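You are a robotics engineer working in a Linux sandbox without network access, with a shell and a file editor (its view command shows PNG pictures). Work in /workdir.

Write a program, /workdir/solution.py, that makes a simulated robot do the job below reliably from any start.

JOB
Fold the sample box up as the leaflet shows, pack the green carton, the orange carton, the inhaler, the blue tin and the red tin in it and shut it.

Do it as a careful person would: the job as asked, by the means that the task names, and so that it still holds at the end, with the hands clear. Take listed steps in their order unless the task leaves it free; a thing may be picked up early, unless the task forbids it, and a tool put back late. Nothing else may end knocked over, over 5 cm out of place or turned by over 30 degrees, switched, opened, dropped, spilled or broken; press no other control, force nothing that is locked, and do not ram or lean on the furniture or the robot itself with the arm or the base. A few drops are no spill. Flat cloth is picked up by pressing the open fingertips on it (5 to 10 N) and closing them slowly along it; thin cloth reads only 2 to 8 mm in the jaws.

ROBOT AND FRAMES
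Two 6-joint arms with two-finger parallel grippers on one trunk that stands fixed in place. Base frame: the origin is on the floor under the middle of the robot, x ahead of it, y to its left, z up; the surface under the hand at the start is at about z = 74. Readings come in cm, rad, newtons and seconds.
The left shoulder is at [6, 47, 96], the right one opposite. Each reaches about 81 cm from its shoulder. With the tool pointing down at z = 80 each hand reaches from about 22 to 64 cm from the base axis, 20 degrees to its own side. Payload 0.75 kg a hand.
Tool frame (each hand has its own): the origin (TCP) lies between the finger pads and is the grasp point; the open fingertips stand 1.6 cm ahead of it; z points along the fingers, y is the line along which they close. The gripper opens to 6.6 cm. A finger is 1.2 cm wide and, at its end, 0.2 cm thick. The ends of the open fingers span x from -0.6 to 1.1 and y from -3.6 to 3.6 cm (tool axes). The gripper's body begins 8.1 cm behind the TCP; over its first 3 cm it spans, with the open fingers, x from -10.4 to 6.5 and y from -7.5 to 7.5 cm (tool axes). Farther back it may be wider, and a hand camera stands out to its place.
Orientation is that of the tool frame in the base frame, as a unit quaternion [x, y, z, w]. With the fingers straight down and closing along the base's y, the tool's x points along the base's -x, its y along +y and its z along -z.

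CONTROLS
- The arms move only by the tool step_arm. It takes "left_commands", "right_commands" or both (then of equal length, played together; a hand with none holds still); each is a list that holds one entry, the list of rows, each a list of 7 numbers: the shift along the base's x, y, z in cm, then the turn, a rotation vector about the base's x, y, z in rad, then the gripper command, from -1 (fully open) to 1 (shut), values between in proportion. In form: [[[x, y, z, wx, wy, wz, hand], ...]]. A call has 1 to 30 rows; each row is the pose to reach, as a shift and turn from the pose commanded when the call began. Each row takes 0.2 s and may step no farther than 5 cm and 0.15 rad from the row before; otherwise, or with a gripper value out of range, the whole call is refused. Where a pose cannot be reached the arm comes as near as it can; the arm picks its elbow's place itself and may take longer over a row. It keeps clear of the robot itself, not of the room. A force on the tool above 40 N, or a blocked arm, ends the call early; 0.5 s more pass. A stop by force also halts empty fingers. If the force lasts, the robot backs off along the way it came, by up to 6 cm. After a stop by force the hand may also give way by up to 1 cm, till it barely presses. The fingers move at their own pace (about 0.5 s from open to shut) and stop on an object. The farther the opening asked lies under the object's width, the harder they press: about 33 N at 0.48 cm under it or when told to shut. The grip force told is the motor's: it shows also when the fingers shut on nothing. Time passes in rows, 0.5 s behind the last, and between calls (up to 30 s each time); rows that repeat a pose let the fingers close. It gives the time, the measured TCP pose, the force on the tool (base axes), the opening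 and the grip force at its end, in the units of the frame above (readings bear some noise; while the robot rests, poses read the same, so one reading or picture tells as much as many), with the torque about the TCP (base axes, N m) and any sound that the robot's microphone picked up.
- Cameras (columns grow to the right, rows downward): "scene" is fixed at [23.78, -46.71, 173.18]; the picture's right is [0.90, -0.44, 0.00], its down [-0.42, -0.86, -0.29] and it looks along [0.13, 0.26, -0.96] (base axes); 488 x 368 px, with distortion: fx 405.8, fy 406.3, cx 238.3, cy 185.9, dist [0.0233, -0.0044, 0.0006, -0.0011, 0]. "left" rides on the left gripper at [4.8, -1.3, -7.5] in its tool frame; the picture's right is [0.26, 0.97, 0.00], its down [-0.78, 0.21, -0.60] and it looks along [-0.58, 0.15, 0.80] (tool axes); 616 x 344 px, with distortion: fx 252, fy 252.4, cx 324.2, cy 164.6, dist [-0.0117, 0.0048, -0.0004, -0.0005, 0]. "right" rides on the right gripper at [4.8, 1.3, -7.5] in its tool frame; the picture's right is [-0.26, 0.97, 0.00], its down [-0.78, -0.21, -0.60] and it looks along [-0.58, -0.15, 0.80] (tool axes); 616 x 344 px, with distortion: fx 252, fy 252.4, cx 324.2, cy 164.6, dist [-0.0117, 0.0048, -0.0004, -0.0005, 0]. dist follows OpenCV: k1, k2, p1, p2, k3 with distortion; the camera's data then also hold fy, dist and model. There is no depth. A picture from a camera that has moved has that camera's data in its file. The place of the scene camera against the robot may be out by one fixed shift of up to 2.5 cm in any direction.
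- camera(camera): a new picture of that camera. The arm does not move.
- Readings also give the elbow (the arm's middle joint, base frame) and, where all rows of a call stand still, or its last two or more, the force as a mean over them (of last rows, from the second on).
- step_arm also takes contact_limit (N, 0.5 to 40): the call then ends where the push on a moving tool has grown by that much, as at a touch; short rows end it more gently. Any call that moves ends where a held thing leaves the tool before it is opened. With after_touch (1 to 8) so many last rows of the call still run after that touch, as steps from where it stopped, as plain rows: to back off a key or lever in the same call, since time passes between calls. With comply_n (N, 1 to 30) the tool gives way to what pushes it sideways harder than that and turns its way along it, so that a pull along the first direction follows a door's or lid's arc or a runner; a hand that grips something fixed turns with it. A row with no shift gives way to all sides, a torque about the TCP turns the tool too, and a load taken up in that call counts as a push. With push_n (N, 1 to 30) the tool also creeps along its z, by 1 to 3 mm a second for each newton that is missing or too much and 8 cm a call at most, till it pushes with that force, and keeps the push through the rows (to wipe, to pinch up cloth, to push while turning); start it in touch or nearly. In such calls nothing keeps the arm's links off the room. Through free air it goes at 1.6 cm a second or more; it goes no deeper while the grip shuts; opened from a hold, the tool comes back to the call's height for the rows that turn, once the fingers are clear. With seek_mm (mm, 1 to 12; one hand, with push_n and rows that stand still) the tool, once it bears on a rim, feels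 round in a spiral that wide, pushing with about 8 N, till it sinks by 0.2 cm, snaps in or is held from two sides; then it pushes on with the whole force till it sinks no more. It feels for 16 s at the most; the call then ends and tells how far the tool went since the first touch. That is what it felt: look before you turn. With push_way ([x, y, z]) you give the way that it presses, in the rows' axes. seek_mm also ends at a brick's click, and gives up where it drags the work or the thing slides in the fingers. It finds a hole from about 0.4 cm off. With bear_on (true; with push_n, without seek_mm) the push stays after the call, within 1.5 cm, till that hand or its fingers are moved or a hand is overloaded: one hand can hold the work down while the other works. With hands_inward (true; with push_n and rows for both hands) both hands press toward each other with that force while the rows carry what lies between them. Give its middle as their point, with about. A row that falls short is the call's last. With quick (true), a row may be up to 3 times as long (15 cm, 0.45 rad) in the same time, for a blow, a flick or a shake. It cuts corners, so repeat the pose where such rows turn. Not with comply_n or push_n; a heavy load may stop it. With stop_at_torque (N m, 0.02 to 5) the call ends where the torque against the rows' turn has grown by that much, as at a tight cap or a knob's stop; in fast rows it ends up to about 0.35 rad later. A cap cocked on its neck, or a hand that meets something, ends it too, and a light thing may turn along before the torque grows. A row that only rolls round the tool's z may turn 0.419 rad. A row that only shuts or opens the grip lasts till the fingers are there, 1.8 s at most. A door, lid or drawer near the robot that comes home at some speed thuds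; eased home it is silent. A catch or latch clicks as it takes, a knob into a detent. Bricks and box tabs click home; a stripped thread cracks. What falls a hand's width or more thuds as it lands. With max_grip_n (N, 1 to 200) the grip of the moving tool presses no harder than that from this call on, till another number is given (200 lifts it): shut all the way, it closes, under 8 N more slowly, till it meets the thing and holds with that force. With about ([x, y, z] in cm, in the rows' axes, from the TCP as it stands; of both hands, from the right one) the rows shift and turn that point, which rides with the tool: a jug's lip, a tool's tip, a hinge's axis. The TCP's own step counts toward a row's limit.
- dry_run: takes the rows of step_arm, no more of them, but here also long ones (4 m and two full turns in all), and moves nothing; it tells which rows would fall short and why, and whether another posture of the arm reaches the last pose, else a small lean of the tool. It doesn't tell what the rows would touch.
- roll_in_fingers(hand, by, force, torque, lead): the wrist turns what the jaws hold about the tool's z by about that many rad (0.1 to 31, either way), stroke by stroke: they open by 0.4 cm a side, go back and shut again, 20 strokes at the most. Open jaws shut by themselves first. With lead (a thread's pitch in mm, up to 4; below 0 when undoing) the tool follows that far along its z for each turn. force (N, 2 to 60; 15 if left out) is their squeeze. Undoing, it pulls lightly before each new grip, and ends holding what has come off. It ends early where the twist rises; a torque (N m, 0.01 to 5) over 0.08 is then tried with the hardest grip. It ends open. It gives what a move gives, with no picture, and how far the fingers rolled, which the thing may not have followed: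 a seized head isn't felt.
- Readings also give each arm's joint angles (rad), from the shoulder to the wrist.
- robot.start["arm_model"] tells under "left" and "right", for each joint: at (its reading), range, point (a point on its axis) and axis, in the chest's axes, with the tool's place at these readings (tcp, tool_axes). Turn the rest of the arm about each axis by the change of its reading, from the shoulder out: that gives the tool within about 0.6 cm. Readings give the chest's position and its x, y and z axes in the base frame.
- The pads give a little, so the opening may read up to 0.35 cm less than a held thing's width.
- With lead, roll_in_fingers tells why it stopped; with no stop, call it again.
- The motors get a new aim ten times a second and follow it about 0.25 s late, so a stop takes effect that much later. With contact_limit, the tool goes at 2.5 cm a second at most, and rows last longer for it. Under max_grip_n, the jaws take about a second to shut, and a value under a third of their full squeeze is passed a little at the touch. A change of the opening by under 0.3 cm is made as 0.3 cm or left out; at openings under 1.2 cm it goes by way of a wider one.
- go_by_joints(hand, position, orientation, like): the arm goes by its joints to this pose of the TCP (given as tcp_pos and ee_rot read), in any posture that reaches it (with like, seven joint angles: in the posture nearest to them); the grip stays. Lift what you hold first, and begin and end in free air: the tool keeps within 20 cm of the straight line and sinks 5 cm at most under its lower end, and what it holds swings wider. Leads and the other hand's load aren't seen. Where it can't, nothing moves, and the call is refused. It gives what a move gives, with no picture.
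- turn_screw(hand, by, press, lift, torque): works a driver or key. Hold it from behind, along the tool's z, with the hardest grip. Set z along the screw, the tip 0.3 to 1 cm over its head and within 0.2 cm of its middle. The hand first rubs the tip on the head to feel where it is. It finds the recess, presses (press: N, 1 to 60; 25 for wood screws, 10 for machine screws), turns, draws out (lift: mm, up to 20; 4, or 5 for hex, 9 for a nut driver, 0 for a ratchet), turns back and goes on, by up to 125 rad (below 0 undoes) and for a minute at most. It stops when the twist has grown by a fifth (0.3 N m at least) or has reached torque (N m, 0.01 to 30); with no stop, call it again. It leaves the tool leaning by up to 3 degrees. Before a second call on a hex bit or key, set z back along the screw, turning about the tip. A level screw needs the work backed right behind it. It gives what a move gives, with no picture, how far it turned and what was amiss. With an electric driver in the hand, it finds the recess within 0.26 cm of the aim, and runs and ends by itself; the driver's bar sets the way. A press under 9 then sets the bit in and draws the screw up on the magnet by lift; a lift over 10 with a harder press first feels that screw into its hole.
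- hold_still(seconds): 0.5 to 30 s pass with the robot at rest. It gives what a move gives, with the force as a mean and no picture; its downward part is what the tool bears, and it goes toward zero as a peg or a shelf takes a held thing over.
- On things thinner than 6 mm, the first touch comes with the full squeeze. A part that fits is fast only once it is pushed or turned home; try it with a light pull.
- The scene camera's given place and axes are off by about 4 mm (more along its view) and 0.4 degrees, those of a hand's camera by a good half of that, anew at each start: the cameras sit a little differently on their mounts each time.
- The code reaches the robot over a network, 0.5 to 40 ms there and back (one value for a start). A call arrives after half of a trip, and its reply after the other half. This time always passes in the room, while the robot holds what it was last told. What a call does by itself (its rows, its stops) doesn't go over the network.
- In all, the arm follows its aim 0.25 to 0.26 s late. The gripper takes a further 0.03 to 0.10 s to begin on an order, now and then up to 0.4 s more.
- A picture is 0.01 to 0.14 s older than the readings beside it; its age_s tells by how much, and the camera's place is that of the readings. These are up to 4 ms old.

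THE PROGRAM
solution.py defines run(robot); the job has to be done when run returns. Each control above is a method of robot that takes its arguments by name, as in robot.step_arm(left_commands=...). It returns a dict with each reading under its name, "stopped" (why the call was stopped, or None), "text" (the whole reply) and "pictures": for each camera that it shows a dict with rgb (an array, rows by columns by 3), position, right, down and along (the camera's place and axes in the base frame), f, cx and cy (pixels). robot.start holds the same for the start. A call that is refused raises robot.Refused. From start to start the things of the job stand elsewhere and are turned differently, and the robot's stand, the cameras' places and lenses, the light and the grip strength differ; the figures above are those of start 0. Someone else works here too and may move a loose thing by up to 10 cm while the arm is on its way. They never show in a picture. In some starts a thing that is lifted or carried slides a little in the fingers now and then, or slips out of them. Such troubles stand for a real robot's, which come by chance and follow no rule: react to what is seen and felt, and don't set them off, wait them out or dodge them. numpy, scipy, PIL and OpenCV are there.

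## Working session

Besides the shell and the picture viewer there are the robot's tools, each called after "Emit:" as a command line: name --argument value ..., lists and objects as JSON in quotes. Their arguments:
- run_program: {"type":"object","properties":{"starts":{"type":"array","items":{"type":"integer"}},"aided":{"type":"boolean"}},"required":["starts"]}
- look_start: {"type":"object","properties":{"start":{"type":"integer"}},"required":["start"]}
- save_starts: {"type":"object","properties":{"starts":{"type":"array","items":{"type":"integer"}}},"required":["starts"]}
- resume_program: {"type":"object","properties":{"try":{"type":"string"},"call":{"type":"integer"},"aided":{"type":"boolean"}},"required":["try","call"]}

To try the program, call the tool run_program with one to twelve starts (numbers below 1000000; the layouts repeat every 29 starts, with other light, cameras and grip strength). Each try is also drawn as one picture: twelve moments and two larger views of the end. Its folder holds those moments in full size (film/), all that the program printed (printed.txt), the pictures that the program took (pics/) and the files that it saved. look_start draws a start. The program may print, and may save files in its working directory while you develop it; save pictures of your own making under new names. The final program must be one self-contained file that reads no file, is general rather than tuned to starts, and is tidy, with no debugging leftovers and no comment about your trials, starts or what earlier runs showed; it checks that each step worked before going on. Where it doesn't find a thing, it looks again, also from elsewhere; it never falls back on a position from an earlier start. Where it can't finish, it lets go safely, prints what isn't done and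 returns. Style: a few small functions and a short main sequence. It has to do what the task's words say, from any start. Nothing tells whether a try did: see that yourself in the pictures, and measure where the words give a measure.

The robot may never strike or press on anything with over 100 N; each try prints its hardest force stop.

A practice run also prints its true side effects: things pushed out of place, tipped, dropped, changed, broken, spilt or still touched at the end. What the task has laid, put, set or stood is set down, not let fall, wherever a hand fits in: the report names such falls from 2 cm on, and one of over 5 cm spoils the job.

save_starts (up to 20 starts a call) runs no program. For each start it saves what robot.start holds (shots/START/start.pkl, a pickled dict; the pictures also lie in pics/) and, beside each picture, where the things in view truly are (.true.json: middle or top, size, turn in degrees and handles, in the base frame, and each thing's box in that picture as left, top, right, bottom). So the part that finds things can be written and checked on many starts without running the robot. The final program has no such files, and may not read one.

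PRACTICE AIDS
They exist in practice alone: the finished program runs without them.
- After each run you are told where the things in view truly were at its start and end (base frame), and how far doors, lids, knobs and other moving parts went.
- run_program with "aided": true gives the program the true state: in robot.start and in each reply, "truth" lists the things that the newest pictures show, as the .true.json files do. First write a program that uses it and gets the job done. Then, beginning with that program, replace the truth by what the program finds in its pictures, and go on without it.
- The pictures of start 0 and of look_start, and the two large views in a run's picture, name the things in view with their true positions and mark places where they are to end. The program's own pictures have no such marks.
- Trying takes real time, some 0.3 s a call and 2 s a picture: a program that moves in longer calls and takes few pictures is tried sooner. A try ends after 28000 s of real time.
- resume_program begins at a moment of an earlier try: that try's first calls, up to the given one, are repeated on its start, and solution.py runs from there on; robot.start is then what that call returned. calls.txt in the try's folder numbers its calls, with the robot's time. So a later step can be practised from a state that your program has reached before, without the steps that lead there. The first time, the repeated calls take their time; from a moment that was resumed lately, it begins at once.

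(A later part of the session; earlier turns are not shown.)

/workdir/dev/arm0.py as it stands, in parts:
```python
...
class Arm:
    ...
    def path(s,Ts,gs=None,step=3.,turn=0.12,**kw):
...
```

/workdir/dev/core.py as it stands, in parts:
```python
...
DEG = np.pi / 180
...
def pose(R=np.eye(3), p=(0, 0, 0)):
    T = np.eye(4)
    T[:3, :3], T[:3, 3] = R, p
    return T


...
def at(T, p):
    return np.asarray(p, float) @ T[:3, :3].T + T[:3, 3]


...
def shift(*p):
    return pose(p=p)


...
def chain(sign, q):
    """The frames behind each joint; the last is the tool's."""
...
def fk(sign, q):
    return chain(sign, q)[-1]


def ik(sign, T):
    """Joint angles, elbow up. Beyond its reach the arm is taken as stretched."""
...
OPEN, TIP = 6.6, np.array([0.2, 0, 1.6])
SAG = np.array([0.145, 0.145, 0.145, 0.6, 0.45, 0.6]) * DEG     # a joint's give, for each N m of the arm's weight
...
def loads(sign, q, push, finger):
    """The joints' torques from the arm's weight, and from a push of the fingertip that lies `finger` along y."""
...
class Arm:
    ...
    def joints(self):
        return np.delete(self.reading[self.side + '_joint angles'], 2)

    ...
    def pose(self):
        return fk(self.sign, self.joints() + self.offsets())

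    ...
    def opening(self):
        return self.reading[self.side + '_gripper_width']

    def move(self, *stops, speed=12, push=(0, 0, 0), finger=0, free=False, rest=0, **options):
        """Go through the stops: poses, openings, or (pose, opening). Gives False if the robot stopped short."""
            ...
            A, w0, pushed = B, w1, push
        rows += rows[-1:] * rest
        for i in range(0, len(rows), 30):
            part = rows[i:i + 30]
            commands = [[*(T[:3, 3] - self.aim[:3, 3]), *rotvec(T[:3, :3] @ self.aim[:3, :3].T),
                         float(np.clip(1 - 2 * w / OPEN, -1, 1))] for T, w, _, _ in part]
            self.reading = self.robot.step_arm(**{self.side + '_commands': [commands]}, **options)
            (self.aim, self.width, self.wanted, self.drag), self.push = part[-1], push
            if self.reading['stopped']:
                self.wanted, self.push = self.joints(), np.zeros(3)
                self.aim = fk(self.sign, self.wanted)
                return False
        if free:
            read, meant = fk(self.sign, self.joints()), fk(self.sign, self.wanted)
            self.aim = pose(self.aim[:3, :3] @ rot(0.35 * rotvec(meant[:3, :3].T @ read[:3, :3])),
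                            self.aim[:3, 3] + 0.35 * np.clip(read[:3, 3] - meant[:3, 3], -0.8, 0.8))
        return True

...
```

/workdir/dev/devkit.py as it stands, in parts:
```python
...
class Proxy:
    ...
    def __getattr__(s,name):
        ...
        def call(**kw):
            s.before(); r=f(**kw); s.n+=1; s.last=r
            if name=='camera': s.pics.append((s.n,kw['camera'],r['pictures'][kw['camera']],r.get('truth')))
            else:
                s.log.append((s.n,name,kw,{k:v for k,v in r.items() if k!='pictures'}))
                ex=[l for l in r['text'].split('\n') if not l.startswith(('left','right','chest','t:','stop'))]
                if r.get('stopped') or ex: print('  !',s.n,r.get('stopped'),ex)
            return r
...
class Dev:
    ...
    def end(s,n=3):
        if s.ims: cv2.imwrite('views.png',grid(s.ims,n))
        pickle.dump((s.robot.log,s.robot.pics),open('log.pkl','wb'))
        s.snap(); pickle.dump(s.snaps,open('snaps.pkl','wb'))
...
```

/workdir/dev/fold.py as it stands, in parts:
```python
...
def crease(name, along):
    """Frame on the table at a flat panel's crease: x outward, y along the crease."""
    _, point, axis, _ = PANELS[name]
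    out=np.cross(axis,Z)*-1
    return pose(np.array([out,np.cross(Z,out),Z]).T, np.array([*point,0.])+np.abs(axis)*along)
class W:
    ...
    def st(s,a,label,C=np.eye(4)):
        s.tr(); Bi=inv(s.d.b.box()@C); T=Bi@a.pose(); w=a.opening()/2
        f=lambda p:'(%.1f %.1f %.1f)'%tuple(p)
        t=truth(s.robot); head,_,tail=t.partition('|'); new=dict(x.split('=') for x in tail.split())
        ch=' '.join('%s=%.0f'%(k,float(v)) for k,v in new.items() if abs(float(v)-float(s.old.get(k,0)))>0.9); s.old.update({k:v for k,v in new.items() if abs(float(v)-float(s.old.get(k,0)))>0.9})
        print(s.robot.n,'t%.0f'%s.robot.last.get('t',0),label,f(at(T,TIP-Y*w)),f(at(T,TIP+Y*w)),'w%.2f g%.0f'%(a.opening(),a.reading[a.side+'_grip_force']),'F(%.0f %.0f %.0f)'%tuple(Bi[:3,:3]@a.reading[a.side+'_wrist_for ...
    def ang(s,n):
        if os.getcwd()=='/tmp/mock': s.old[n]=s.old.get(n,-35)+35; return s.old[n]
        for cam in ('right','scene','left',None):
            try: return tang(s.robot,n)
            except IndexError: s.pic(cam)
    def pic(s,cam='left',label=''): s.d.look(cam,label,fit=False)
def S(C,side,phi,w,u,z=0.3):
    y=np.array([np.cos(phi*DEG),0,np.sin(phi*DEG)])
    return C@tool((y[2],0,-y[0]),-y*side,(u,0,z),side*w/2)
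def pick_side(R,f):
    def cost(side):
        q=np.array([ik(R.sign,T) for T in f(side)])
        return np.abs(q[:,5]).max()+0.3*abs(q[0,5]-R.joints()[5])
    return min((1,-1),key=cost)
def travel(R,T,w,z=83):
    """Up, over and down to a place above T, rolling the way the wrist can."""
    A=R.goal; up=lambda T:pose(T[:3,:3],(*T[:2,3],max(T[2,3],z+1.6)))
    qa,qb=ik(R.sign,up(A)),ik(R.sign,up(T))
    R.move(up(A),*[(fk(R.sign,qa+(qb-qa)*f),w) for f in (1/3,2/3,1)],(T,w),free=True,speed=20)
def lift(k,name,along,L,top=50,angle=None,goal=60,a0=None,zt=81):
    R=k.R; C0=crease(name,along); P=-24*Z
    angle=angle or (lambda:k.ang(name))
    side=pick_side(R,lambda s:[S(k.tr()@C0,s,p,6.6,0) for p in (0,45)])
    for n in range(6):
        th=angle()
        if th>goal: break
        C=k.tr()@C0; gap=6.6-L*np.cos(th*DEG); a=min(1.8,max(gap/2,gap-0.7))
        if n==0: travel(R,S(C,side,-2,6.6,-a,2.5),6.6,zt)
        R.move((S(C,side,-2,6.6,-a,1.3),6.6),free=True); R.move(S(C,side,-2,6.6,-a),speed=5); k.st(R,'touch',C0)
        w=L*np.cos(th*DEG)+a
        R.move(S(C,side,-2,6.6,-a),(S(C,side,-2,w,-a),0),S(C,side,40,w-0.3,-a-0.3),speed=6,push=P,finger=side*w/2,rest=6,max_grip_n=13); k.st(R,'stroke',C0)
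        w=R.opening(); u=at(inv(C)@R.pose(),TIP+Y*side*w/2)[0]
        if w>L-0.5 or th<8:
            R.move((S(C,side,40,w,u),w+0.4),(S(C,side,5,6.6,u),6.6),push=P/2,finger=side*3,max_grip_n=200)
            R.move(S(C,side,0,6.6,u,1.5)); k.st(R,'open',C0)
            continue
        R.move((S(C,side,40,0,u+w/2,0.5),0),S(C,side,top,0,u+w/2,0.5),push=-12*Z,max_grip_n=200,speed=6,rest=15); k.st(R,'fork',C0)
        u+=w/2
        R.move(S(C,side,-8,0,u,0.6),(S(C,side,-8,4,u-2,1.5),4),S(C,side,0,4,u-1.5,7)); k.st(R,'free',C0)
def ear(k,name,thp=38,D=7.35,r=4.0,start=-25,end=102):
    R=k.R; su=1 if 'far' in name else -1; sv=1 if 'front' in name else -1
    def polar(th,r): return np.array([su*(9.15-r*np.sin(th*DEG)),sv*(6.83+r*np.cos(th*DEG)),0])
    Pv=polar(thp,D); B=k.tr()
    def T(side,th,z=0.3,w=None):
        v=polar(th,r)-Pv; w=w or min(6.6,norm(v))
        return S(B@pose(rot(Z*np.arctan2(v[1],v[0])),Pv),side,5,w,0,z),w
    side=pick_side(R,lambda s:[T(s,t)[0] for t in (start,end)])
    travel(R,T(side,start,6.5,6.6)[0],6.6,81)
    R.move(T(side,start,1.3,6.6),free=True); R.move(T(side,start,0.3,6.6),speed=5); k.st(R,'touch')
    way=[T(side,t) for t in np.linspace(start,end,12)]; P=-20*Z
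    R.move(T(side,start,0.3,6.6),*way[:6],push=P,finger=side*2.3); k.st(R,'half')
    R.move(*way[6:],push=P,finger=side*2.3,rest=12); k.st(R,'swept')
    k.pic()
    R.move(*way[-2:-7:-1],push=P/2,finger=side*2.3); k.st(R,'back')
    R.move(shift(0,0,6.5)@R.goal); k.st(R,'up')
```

```bash
cd /workdir; python - <<'EOF'
s=open('dev/core.py').read()
old=s[s.index("            if self.reading['stopped']:"):s.index("        if free:\n            read, meant")]
new="""            if self.reading['stopped'] or 'out of reach' in self.reading['text']:
                self.wanted, self.push = self.joints(), np.zeros(3)
                sag = 0 if self.reading['stopped'] else SAG * loads(self.sign, self.wanted, self.push, 0)[0]
                self.aim = fk(self.sign, self.wanted - sag)
                return False
"""
s=s.replace(old,new); open('dev/core.py','w').write(s)
s=open('dev/devkit.py').read()
s=s.replace("if not l.startswith(('left','right','chest','t:','stop'))]","if 'reach' in l or not l.startswith(('left','right','chest','t:','stop'))]").replace("print('  !',s.n,r.get('stopped'),ex)","print('  !',s.n,(r.get('stopped') or '')[:80],ex)")
open('dev/devkit.py','w').write(s)
s=open('dev/fold.py').read()
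a=s.index('def lift('); b=s.index('def ear(')
s=s[:a]+'''def lift(k,name,along,L,goal=80,top=148,angle=None,zt=81):
    R=k.R; C0=crease(name,along); P=-21*Z
    angle=angle or (lambda:k.ang(name))
    side=pick_side(R,lambda s:[S(k.tr()@C0,s,p,6.6,0) for p in (0,45)])
    for n in range(6):
        th=angle()
        if th>goal: break
        C=k.tr()@C0; edge=L*np.cos(th*DEG)+0.15*np.sin(th*DEG); a=min(4.6,5.85-edge)
        if n==0: travel(R,S(C,side,-2,6.6,-a,2.5),6.6,zt)
        R.move((S(C,side,-2,6.6,-a,1.3),6.6),free=True); R.move(S(C,side,-2,6.6,-a),speed=5); k.st(R,'touch',C0)
        if th<26:
            w=edge+a
            R.move(S(C,side,-2,6.6,-a),(S(C,side,-2,w,-a),0),S(C,side,42,w-0.4,-a-0.2),speed=7,push=P,finger=side*w/2,rest=8,max_grip_n=12); k.st(R,'stroke',C0)
            w=R.opening(); u=at(inv(C)@R.pose(),TIP+Y*side*w/2)[0]
            R.move((S(C,side,40,w,u),w+0.4),(S(C,side,5,6.6,u),6.6),push=P/2,finger=side*3,max_grip_n=200)
        else:
            r=min(2.8,0.75*a); end=top if a>3.3 else 133
            def on(t):
                v=np.array([r*np.cos(t*DEG)+0.15*np.sin(t*DEG)+a,r*np.sin(t*DEG)-0.15*np.cos(t*DEG)-0.15]); w=norm(v)
                return S(C,side,np.arctan2(v[1],v[0])/DEG,w,-a),w
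            way=[on(t) for t in np.linspace(60,end,7)]
            R.move(S(C,side,-2,6.6,-a),*way,speed=7,push=P,finger=side*1.5,rest=15); k.st(R,'fourbar',C0)
            R.move(way[3],way[0],(S(C,side,5,6.6,-a),6.6),push=P/2,finger=side*2)
            u=-a
        R.move(S(C,side,0,6.6,u,1.5)); k.st(R,'open',C0)
'''+s[b:]
open('dev/fold.py','w').write(s)
EOF
cat > solution.py <<'EOF'
import sys; sys.path.insert(0,'/workdir/dev')
from fold import *
def drag(k,dx,dy=0):
    B=k.tr(); side=1
    travel(k.R,S(B,side,0,6.6,-3.3,1.3),6.6,81); k.R.move(S(B,side,0,6.6,-3.3),speed=5)
    k.R.move(S(B,side,0,6.6,-3.3),shift(dx,dy,0)@S(B,side,0,6.6,-3.3),push=-10*Z); k.R.move(shift(0,0,2)@k.R.goal); k.st(k.R,'dragged')
def run(robot):
    k=W(robot,'027_start5'); k.pic()
    try:
        lift(k,'far side',0,4.87); k.pic()
        drag(k,37.5-k.tr()[0,3])
        lift(k,'near side',0,4.87); k.pic()
        for n in ('near front ear','far front ear','far back ear','near back ear'): ear(k,n)
        k.pic()
    finally: k.d.end()
EOF
python dev/mock.py 026_start5 35
```

```text
mock ok; calls 107 t 184
```

Emit:
resume_program --try "026_start5" --call 35 --aided true

```text
start 5: the program ran to its end; ended at 204 s after 102 calls; force stops 5, the hardest at 50 N; side effects: none; picture: runs/042_start5/film.png
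truly, at the start (base frame, cm): sample box middle [37.1, -15.0, 74.1], turned -174.0 degrees; green carton middle [53.1, 24.6, 75.8], turned -61.0 degrees; sample box inside top [37.1, -15.2, 74.3], turned -174.0 degrees; orange carton middle [47.3, 21.4, 75.8], turned -61.0 degrees; inhaler middle [41.5, 17.7, 75.8], turned -61.0 degrees; blue tin middle [33.6, 18.1, 75.8], turned -61.0 degrees; red tin middle [37.1, 11.6, 75.8], turned -61.0 degrees; sample box front wall middle [36.0, -5.5, 74.1], turned to -0.0 degrees (shut 90.0, open 0.0); sample box wall top middle [35.7, -2.7, 74.1], turned to -0.0 degrees (shut 90.0, open 0.0); sample box inner wall middle [35.4, 0.0, 74.1], turned to 0.0 degrees (shut 90.0, open 0.0); sample box right front ear middle [24.5, -6.6, 74.1], turned to -0.0 degrees (shut 90.0, open 0.0); sample box right side middle [25.5, -16.3, 74.1], turned to 0.0 degrees (shut 90.0, open 0.0); sample box left front ear middle [47.5, -4.1, 74.1], turned to -0.0 degrees (shut 90.0, open 0.0); sample box left side middle [48.6, -13.8, 74.1], turned to 0.0 degrees (shut 90.0, open 0.0); sample box back wall middle [38.2, -24.6, 74.1], turned to -0.0 degrees (shut 90.0, open 0.0); sample box right back ear middle [26.6, -25.8, 74.1], turned to 0.0 degrees (shut 90.0, open 0.0)
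truly, at the end (base frame, cm): sample box middle [29.4, -16.5, 74.2], turned -163.0 degrees; green carton middle [53.1, 24.6, 75.8], turned -61.0 degrees; sample box inside top [29.4, -16.6, 74.3], turned -163.0 degrees; orange carton middle [47.3, 21.4, 75.8], turned -61.0 degrees; inhaler middle [41.5, 17.7, 75.8], turned -61.0 degrees; blue tin middle [33.6, 18.1, 75.8], turned -61.0 degrees; red tin middle [37.1, 11.6, 75.8], turned -61.0 degrees; sample box back wall middle [32.1, -25.7, 74.2], turned to -0.0 degrees (shut 90.0, open 0.0); sample box right back ear middle [21.0, -29.0, 74.2], turned to 0.4 degrees (shut 90.0, open 0.0); sample box lid middle [34.7, -34.4, 74.1], turned to 0.0 degrees (shut 90.0, open 0.0); sample box right lid wing middle [24.7, -37.7, 74.2], turned to 0.6 degrees (shut 90.0, open 0.0); sample board middle [43.6, 19.4, 74.4], turned -61.0 degrees; sample box left front ear middle [37.5, -3.9, 75.2], turned to -1.0 degrees (shut 90.0, open 0.0); sample box right side middle [18.2, -19.8, 74.2], turned to 0.2 degrees (shut 90.0, open 0.0); sample box left back ear middle [43.0, -22.4, 75.2], turned to -1.1 degrees (shut 90.0, open 0.0); sample box lid flap middle [37.2, -42.7, 74.2], turned to 0.3 degrees (shut 90.0, open 0.0)
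truly, parts that move: sample box front wall turns from 90 (shut) to 0 (open) degrees: -0 at the start, -0.2 to 0.8 on the way, 0 at the end; sample box wall top turns from 90 (shut) to 0 (open) degrees: -0 at the start, -0.1 to 0.5 on the way, 0.3 at the end; sample box inner wall turns from 90 (shut) to 0 (open) degrees: 0 at the start, -0.1 to 0.3 on the way, 0.3 at the end; sample box right front ear turns from 90 (shut) to 0 (open) degrees: -0 at the start, -0 to 0.8 on the way, 0.7 at the end; sample box right side turns from 90 (shut) to 0 (open) degrees: 0 at the start, 0 to 0.5 on the way, 0.2 at the end; sample box left front ear turns from 90 (shut) to 0 (open) degrees: -0 at the start, -1.1 to -0 on the way, -1 at the end; sample box left side turns from 90 (shut) to 0 (open) degrees: 0 at the start, 0 to 133.3 on the way, 25.2 at the end; sample box back wall turns from 90 (shut) to 0 (open) degrees: -0 at the start, -0.1 to 0.1 on the way, -0 at the end
```

```bash
cd /workdir; r=$(ls -d runs/* | tail -1); echo $r; cut -c1-170 $r/log.txt
```

```text
runs/042_start5
resumed at 35
39 t59 touch (5.8 -0.0 0.3) (-0.8 -0.0 0.5) w6.60 g0 F(-3 -2 3) [37.1, -15.0, 74.1] 6  
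40 t64 stroke (-0.6 -0.0 0.4) (-0.6 -0.0 0.4) w0.00 g4 F(3 3 9) [37.5, -15.0, 74.1] 6  
42 t67 open (6.4 0.2 1.7) (-0.2 0.1 1.6) w6.60 g0 F(-11 -8 2) [37.3, -15.0, 74.1] 6  
44 t69 touch (5.6 -0.1 0.1) (-1.0 -0.1 0.3) w6.60 g0 F(-5 -5 4) [37.3, -15.0, 74.1] 6  
  ! 45 stopped in row 18 (right hand): the held thing left the tool; the commanded pose []
45 t74 stroke (0.4 0.1 0.4) (0.4 0.1 0.4) w0.00 g0 F(-1 -2 1) [36.9, -15.4, 74.1] 5  FS=19
47 t78 open (7.7 0.6 2.7) (1.1 0.7 2.6) w6.60 g0 F(-12 -7 2) [36.6, -15.4, 74.1] 6  FS=16
49 t79 touch (5.7 0.1 1.0) (-0.9 0.2 1.2) w6.60 g0 F(2 1 2) [36.6, -15.4, 74.1] 6  
50 t84 stroke (3.6 -0.0 3.4) (0.3 -0.0 0.6) w4.36 g10 F(4 0 14) [35.5, -15.7, 74.1] 5  FS=58
52 t87 open (7.2 0.4 2.2) (0.6 0.4 2.2) w6.60 g0 F(-10 -6 2) [35.4, -15.7, 74.1] 5  FS=29
54 t88 touch (5.0 0.5 0.6) (-1.6 0.5 0.8) w6.60 g0 F(1 0 3) [35.4, -15.7, 74.1] 5  
  ! 55 stopped in row 5 (right hand): the force on the tool passed its limit at 40 N (t []
55 t90 fourbar (4.3 0.3 0.5) (-0.6 0.4 0.6) w4.82 g0 F(-9 -6 3) [35.0, -15.8, 74.1] 6  FS=31
57 t93 open (7.4 0.6 2.2) (0.8 0.4 2.1) w6.60 g0 F(-10 -6 2) [33.6, -15.6, 74.1] 4  FS=43
59 t95 touch (4.5 0.2 0.4) (-2.1 0.2 0.6) w6.60 g0 F(-5 -3 3) [33.6, -15.6, 74.1] 4  
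  ! 60 stopped in row 5 (right hand): the force on the tool passed its limit at 40 N (t []
60 t96 fourbar (3.3 0.0 0.3) (-1.7 0.1 0.4) w4.99 g0 F(-7 -5 2) [33.6, -15.6, 74.1] 4  FS=47
62 t100 open (7.3 0.8 2.2) (0.7 0.7 2.1) w6.58 g0 F(-9 -6 2) [31.2, -15.9, 74.1] 3  FS=43
64 t101 touch (4.5 0.3 0.5) (-2.0 0.3 0.7) w6.58 g0 F(-0 1 4) [31.2, -15.9, 74.1] 3  
65 t107 fourbar (-0.8 0.3 1.6) (-2.0 0.3 0.5) w1.59 g0 F(6 4 17) [31.3, -15.9, 74.1] 3  FS=133
67 t110 open (5.3 0.6 2.0) (-1.3 0.6 2.0) w6.60 g0 F(-8 -6 1) [30.6, -16.2, 74.1] 3  FS=74
  ! 71 stopped in row 4 (right hand): the force on the tool passed its limit at 40 N (t []
72 t115 dragged (3.5 0.3 2.8) (-3.1 0.1 2.8) w6.60 g0 F(-0 -1 -5) [32.8, -15.6, 74.1] 3  
  ! 73  ["right hand out of reach, approached as far as the arm can: row 7 (row 7: the arm would meet the robot's body; short by 3.3 cm and 0.017 rad)"]
  ! 74  ["right hand out of reach, approached as far as the arm can: row 1 (row 1: the arm would meet the robot's body; short by 2.9 cm and 0.017 rad)"]
  ! 75  ["right hand out of reach, approached as far as the arm can: row 1 (row 1: the arm would meet the robot's body; short by 1.6 cm and 0.017 rad)"]
75 t119 touch (-1.4 -0.3 8.1) (5.1 -0.4 7.8) w6.55 g0 F(-7 -9 -2) [32.8, -15.6, 74.1] 3  
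  ! 76  ["right hand out of reach, approached as far as the arm can: row 1 (row 1: the arm would meet the robot's body; short by 2.1 cm and 0.035 rad)"]
76 t119 stroke (-1.4 -0.3 8.1) (5.1 -0.4 7.8) w6.55 g0 F(-6 -8 -1) [32.8, -15.6, 74.1] 3  
  ! 77  ["right hand out of reach, approached as far as the arm can: row 1 (row 1: the arm would meet the robot's body; short by 1.5 cm and 0.122 rad)"]
  ! 78 stopped in row 2 (right hand): the arm was blocked (arm near the robot's body);  []
78 t122 open (-1.8 0.2 7.3) (4.7 0.1 7.0) w6.53 g0 F(-5 -0 -5) [32.8, -15.6, 74.1] 3  
  ! 79  ["right hand out of reach, approached as far as the arm can: row 1 (row 1: the arm would meet the robot's body; short by 1.9 cm and 0.0 rad)"]
  ! 80  ["right hand out of reach, approached as far as the arm can: row 1 (row 1: the arm would meet the robot's body; short by 1.5 cm and 0.017 rad)"]
80 t123 touch (-1.7 0.2 7.4) (4.8 0.1 7.1) w6.53 g0 F(-5 -0 -3) [32.8, -15.6, 74.1] 3  
  ! 81  ["right hand out of reach, approached as far as the arm can: row 1 (row 1: the arm would meet the robot's body; short by 2.0 cm and 0.017 rad)"]
81 t124 stroke (-1.8 0.2 7.4) (4.8 0.1 7.1) w6.53 g0 F(-5 0 -3) [32.8, -15.6, 74.1] 3  
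  ! 82  ["right hand out of reach, approached as far as the arm can: row 1 (row 1: the arm would meet the robot's body; short by 1.4 cm and 0.14 rad)"]
  ! 83 stopped in row 2 (right hand): the arm was blocked (hand on the robot's body); t []
83 t126 open (-1.8 0.1 7.0) (4.7 -0.0 6.7) w6.49 g0 F(-7 -3 -6) [32.8, -15.6, 74.1] 3  
  ! 84  ["right hand out of reach, approached as far as the arm can: row 1 (row 1: the arm would meet the robot's body; short by 1.9 cm and 0.017 rad)"]
  ! 85  ["right hand out of reach, approached as far as the arm can: row 1 (row 1: the arm would meet the robot's body; short by 1.5 cm and 0.017 rad)"]
85 t127 touch (-1.8 0.1 7.0) (4.7 -0.0 6.8) w6.51 g0 F(-6 -2 -5) [32.8, -15.6, 74.1] 3  
  ! 86  ["right hand out of reach, approached as far as the arm can: row 1 (row 1: the arm would meet the robot's body; short by 2.3 cm and 0.017 rad)"]
86 t128 stroke (-1.9 0.1 7.1) (4.6 -0.1 6.8) w6.51 g0 F(-6 -3 -6) [32.8, -15.6, 74.1] 3  
  ! 87  ["right hand out of reach, approached as far as the arm can: row 1 (row 1: the arm would meet the robot's body; short by 1.2 cm and 0.122 rad)"]
  ! 88 stopped in row 2 (right hand): the arm was blocked (arm near the robot's body);  []
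88 t130 open (-2.1 0.4 6.2) (4.4 0.2 6.1) w6.47 g0 F(-7 -1 -6) [32.8, -15.6, 74.1] 3  
  ! 89  ["right hand out of reach, approached as far as the arm can: row 1 (row 1: the arm would meet the robot's body; short by 1.7 cm and 0.017 rad)"]
  ! 90  ["right hand out of reach, approached as far as the arm can: row 1 (row 1: the arm would meet the robot's body; short by 1.5 cm and 0.017 rad)"]
90 t131 touch (-2.1 0.3 6.3) (4.4 0.2 6.1) w6.47 g0 F(-7 -2 -7) [32.8, -15.6, 74.1] 3  
  ! 91  ["right hand out of reach, approached as far as the arm can: row 1 (row 1: the arm would meet the robot's body; short by 2.1 cm and 0.017 rad)"]
91 t132 stroke (-2.0 0.3 6.3) (4.4 0.2 6.1) w6.47 g0 F(-9 -3 -5) [32.8, -15.6, 74.1] 3  
  ! 92  ["right hand out of reach, approached as far as the arm can: row 1 (row 1: the arm would meet the robot's body; short by 1.1 cm and 0.122 rad)"]
93 t135 open (-3.1 0.3 1.8) (3.4 0.1 1.7) w6.45 g0 F(-3 4 7) [32.8, -15.6, 74.1] 3  
95 t136 touch (-3.3 0.5 1.0) (3.0 0.2 0.7) w6.28 g0 F(-17 2 19) [32.8, -15.6, 74.1] 3  
96 t140 stroke (-0.9 0.7 0.4) (-0.9 0.7 0.4) w0.00 g21 F(2 1 4) [30.7, -15.6, 74.1] 4  
  ! 97 stopped in row 4 (right hand): the force on the tool passed its limit at 50 N (t []
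  ! 98 stopped in row 5 (right hand): the arm was blocked (hand on something outside);  []
98 t143 open (-0.8 0.9 0.6) (4.9 1.0 3.8) w6.60 g0 F(4 5 2) [32.2, -14.8, 74.1] 3  
  ! 99  ["right hand out of reach, approached as far as the arm can: row 2 (row 2: the arm would meet the robot's body; short by 0.2 cm and 0.07 rad)"]
  ! 100  ["right hand out of reach, approached as far as the arm can: row 1 (row 1: the arm would meet the robot's body; short by 0.3 cm and 0.105 rad)"]
100 t145 touch (-1.3 0.2 1.0) (4.9 0.3 3.3) w6.59 g0 F(-3 -4 -5) [32.2, -14.8, 74.2] 3  
  ! 101  ["right hand out of reach, approached as far as the arm can: row 1 (row 1: the arm would meet the robot's body; short by 2.1 cm and 0.122 rad)"]
101 t146 stroke (-1.3 0.2 1.0) (4.9 0.3 3.3) w6.59 g0 F(-3 -5 -6) [32.2, -14.8, 74.2] 3  
  ! 102 stopped in row 7 (right hand): the arm was blocked (hand on something outside);  []
  ! 103  ["right hand out of reach, approached as far as the arm can: row 3 (row 3: the arm would meet the robot's body; short by 0.2 cm and 0.07 rad)"]
103 t148 open (-1.6 -0.0 1.2) (4.7 -0.1 3.2) w6.58 g0 F(-5 -7 -4) [32.2, -14.7, 74.1] 3  
107 t153 touch (-4.9 12.4 0.4) (-11.0 10.2 1.0) w6.55 g0 F(-5 -7 7) [32.2, -14.7, 74.2] 3  FS=73
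  ! 108  ["right hand out of reach, approached as far as the arm can: row 2 (row 2: the arm would meet the robot's body; short by 0.7 cm and 0.017 rad)"]
108 t154 half (-4.8 12.4 0.5) (-10.9 10.3 1.0) w6.47 g0 F(-3 -5 22) [32.2, -14.7, 74.2] 3  
  ! 109  ["right hand out of reach, approached as far as the arm can: row 1 (row 1: the arm would meet the robot's body; short by 1.4 cm and 0.122 rad)"]
109 t155 swept (-5.1 12.2 0.4) (-8.3 11.1 0.7) w3.41 g1 F(1 -3 15) [31.8, -15.0, 74.2] 4  
  ! 111  ["right hand out of reach, approached as far as the arm can: row 1 (row 1: the arm would meet the robot's body; short by 1.2 cm and 0.122 rad)"]
111 t156 back (-5.0 12.2 0.4) (-11.0 10.2 1.0) w6.34 g0 F(-3 -4 23) [32.1, -14.6, 74.2] 3  
112 t157 up (-5.5 11.3 5.1) (-8.7 10.2 5.5) w3.45 g0 F(2 4 -6) [31.6, -15.2, 74.2] 4  
115 t161 touch (13.8 9.3 0.9) (7.9 12.2 0.3) w6.60 g0 F(-12 -12 26) [30.4, -16.4, 74.2] 12  FS=7
  ! 116 stopped in row 4 (right hand): the force on the tool passed its limit at 42 N (t []
116 t163 half (13.9 9.2 0.9) (8.0 12.1 0.4) w6.60 g0 F(-5 -4 1) [30.5, -16.3, 74.2] 12  
117 t168 swept (8.9 5.3 1.2) (9.7 11.8 0.4) w6.60 g0 F(11 7 14) [30.0, -16.3, 74.2] 15  FS=5
119 t170 back (10.6 8.5 0.8) (9.6 11.7 0.4) w3.37 g0 F(-1 -3 7) [30.0, -16.6, 74.2] 16  FS=14
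120 t171 up (10.6 9.6 8.3) (9.5 12.8 7.9) w3.42 g0 F(2 1 -5) [30.0, -16.6, 74.2] 16  FS=25 FFE=-1
123 t177 touch (4.9 -12.5 1.0) (11.1 -10.3 1.5) w6.60 g0 F(2 0 3) [30.0, -16.6, 74.2] 16  
124 t180 half (4.5 -12.4 0.3) (6.9 -9.9 0.5) w3.47 g0 F(6 3 9) [30.2, -16.5, 74.2] 16  FBE=-1
125 t184 swept (4.3 -12.2 0.3) (5.0 -5.7 0.8) w6.58 g0 F(-3 -1 11) [30.0, -17.4, 74.2] 17  
127 t186 back (4.4 -12.4 0.3) (6.1 -9.4 0.5) w3.41 g0 F(6 3 7) [29.8, -16.7, 74.2] 17  
128 t187 up (5.0 -12.6 7.5) (6.7 -9.6 7.8) w3.43 g0 F(1 1 -6) [29.8, -16.7, 74.2] 17  
131 t193 touch (-4.6 -12.5 0.6) (-10.9 -10.4 1.2) w6.60 g0 F(1 1 5) [29.8, -16.7, 74.2] 17  
132 t196 half (-4.9 -12.5 0.2) (-7.3 -10.1 0.6) w3.48 g0 F(-5 0 21) [29.2, -16.7, 74.2] 17  
133 t200 swept (-4.6 -12.7 0.2) (-5.3 -6.2 0.8) w6.60 g0 F(-6 -4 22) [29.5, -17.0, 74.2] 16  
135 t202 back (-4.6 -12.7 0.2) (-6.3 -9.7 0.6) w3.50 g0 F(-1 3 11) [29.4, -16.3, 74.2] 16  
136 t204 up (-4.1 -12.8 7.1) (-5.9 -9.8 7.4) w3.58 g0 F(-0 -1 -5) [29.4, -16.5, 74.2] 17  
```

```bash
cd /workdir; cat > dev/t14.py <<'EOF'
import sys; sys.path.insert(0,'/workdir/dev')
from devkit import *
rows=[]
for run in ('033_start5','037_start5','039_start5','041_start5'):
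    sn=pickle.load(open(f'/workdir/runs/{run}/snaps.pkl','rb')); last=None
    for n in sorted(sn):
        R=sn[n]['R']; r=R['reading']
        if n<36 or r.get('stopped') or r.get('t')==last: continue
        last=r['t']
        q=np.delete(r['right_joint angles'],2); qa=ik(1,R['aim'])
        F=[shift(6,-47,96)]+chain(1,q); p=np.array([T[:3,3] for T in F])
        axes=np.array([T[:3,:3]@a for T,a in zip(F,(Z,Y,Y,Z,Y,Z))])
        tau=(axes*np.cross(p[6]-p[:6],r['right_wrist_force'])).sum(1)/100+axes@r['right_moment']
        rows.append((qa-q,loads(1,q,np.zeros(3),0)[0],tau,q,R['aim'],R['push'].any(),run,n))
D,Wt,Tq,Q=(np.array([r[i] for r in rows]) for i in range(4))
C=[]
for j in range(6):
    A=np.c_[Wt[:,j],Tq[:,j],np.ones(len(D))]; c=np.linalg.lstsq(A,D[:,j]/DEG,rcond=None)[0]; C.append(c)
    print(j,c.round(3),'res',np.std(A@c-D[:,j]/DEG).round(2),'sd',np.std(D[:,j]/DEG).round(2))
C=np.array(C)
E=np.array([fk(1,q+(C[:,0]*w+C[:,1]*t+C[:,2])*DEG)[:3,3]-r[4][:3,3] for q,w,t,r in zip(Q,Wt,Tq,rows)])
print(len(E),E.mean(0),E.std(0))
for e,r in list(zip(E,rows))[60:100]: print(r[6][:3],r[7],int(r[5]),e.round(2),end=' | ')
EOF
python dev/t14.py
```

```text
0 [ 0.   -0.58 -0.05] res 0.38 sd 0.53
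1 [ 0.08 -0.17 -0.76] res 1.36 sd 1.68
2 [-0.77 -0.21  1.49] res 2.3 sd 2.46
3 [-1.43 -0.73  0.26] res 1.31 sd 1.35
4 [-6.43 -0.31 -0.06] res 1.9 sd 2.02
5 [-0.   -2.79 -0.31] res 1.43 sd 1.47
187 [0.08 0.04 0.01] [0.38 0.4  0.58]
037 39 0 [-0.13 -0.24 -0.08] | 037 40 1 [0.42 0.48 0.6 ] | 037 41 1 [0.54 0.36 0.59] | 037 42 1 [0.47 0.6  1.17] | 037 43 1 [-0.14  0.49  1.47] | 037 44 0 [ 0.08  0.16 -0.01] | 037 45 0 [0.51 0.38 0.47] | 037 46 0 [0.36 0.62 0.65] | 037 47 1 [0.46 0.53 0.66] | 037 48 1 [0.35 0.4  0.53] | 037 49 1 [0.16 0.56 1.05] | 037 50 1 [-0.22  0.13  1.4 ] | 037 51 0 [-0.19 -0.01 -0.27] | 037 52 0 [0.1  0.32 0.33] | 037 53 0 [0.27 0.3  0.35] | 037 54 1 [0.39 0.24 0.31] | 037 55 1 [0.59 0.4  0.4 ] | 037 56 1 [0.18 0.45 0.61] | 037 57 1 [-0.09  0.01  1.12] | 037 58 1 [ 0.1  -0.16 -0.27] | 037 59 0 [ 0.3   0.08 -0.18] | 037 61 0 [0.82 0.66 0.56] | 037 62 0 [0.16 0.38 0.07] | 037 63 0 [-0.31 -0.05 -0.8 ] | 037 64 1 [-0.53 -0.09 -0.54] | 037 65 1 [-0.24 -0.01 -0.18] | 037 66 1 [0.53 0.28 0.12] | 037 67 1 [ 0.5  -0.64  0.14] | 037 68 1 [0.33 0.83 0.45] | 037 69 1 [ 0.64 -1.08  0.51] | 037 70 1 [0.41 0.68 0.66] | 037 71 0 [-0.3  -0.44 -1.57] | 039 36 0 [-0.05  0.09 -0.09] | 039 37 0 [ 0.48 -0.29 -0.01] | 039 38 0 [ 0.69 -0.1   0.38] | 039 39 0 [0.21 0.   0.04] | 039 40 1 [ 0.11 -0.61 -0.13] | 039 41 1 [0.39 0.27 0.17] | 039 42 0 [0.43 0.69 0.62] | 039 43 0 [-1.08 -0.43 -1.87] | 
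```

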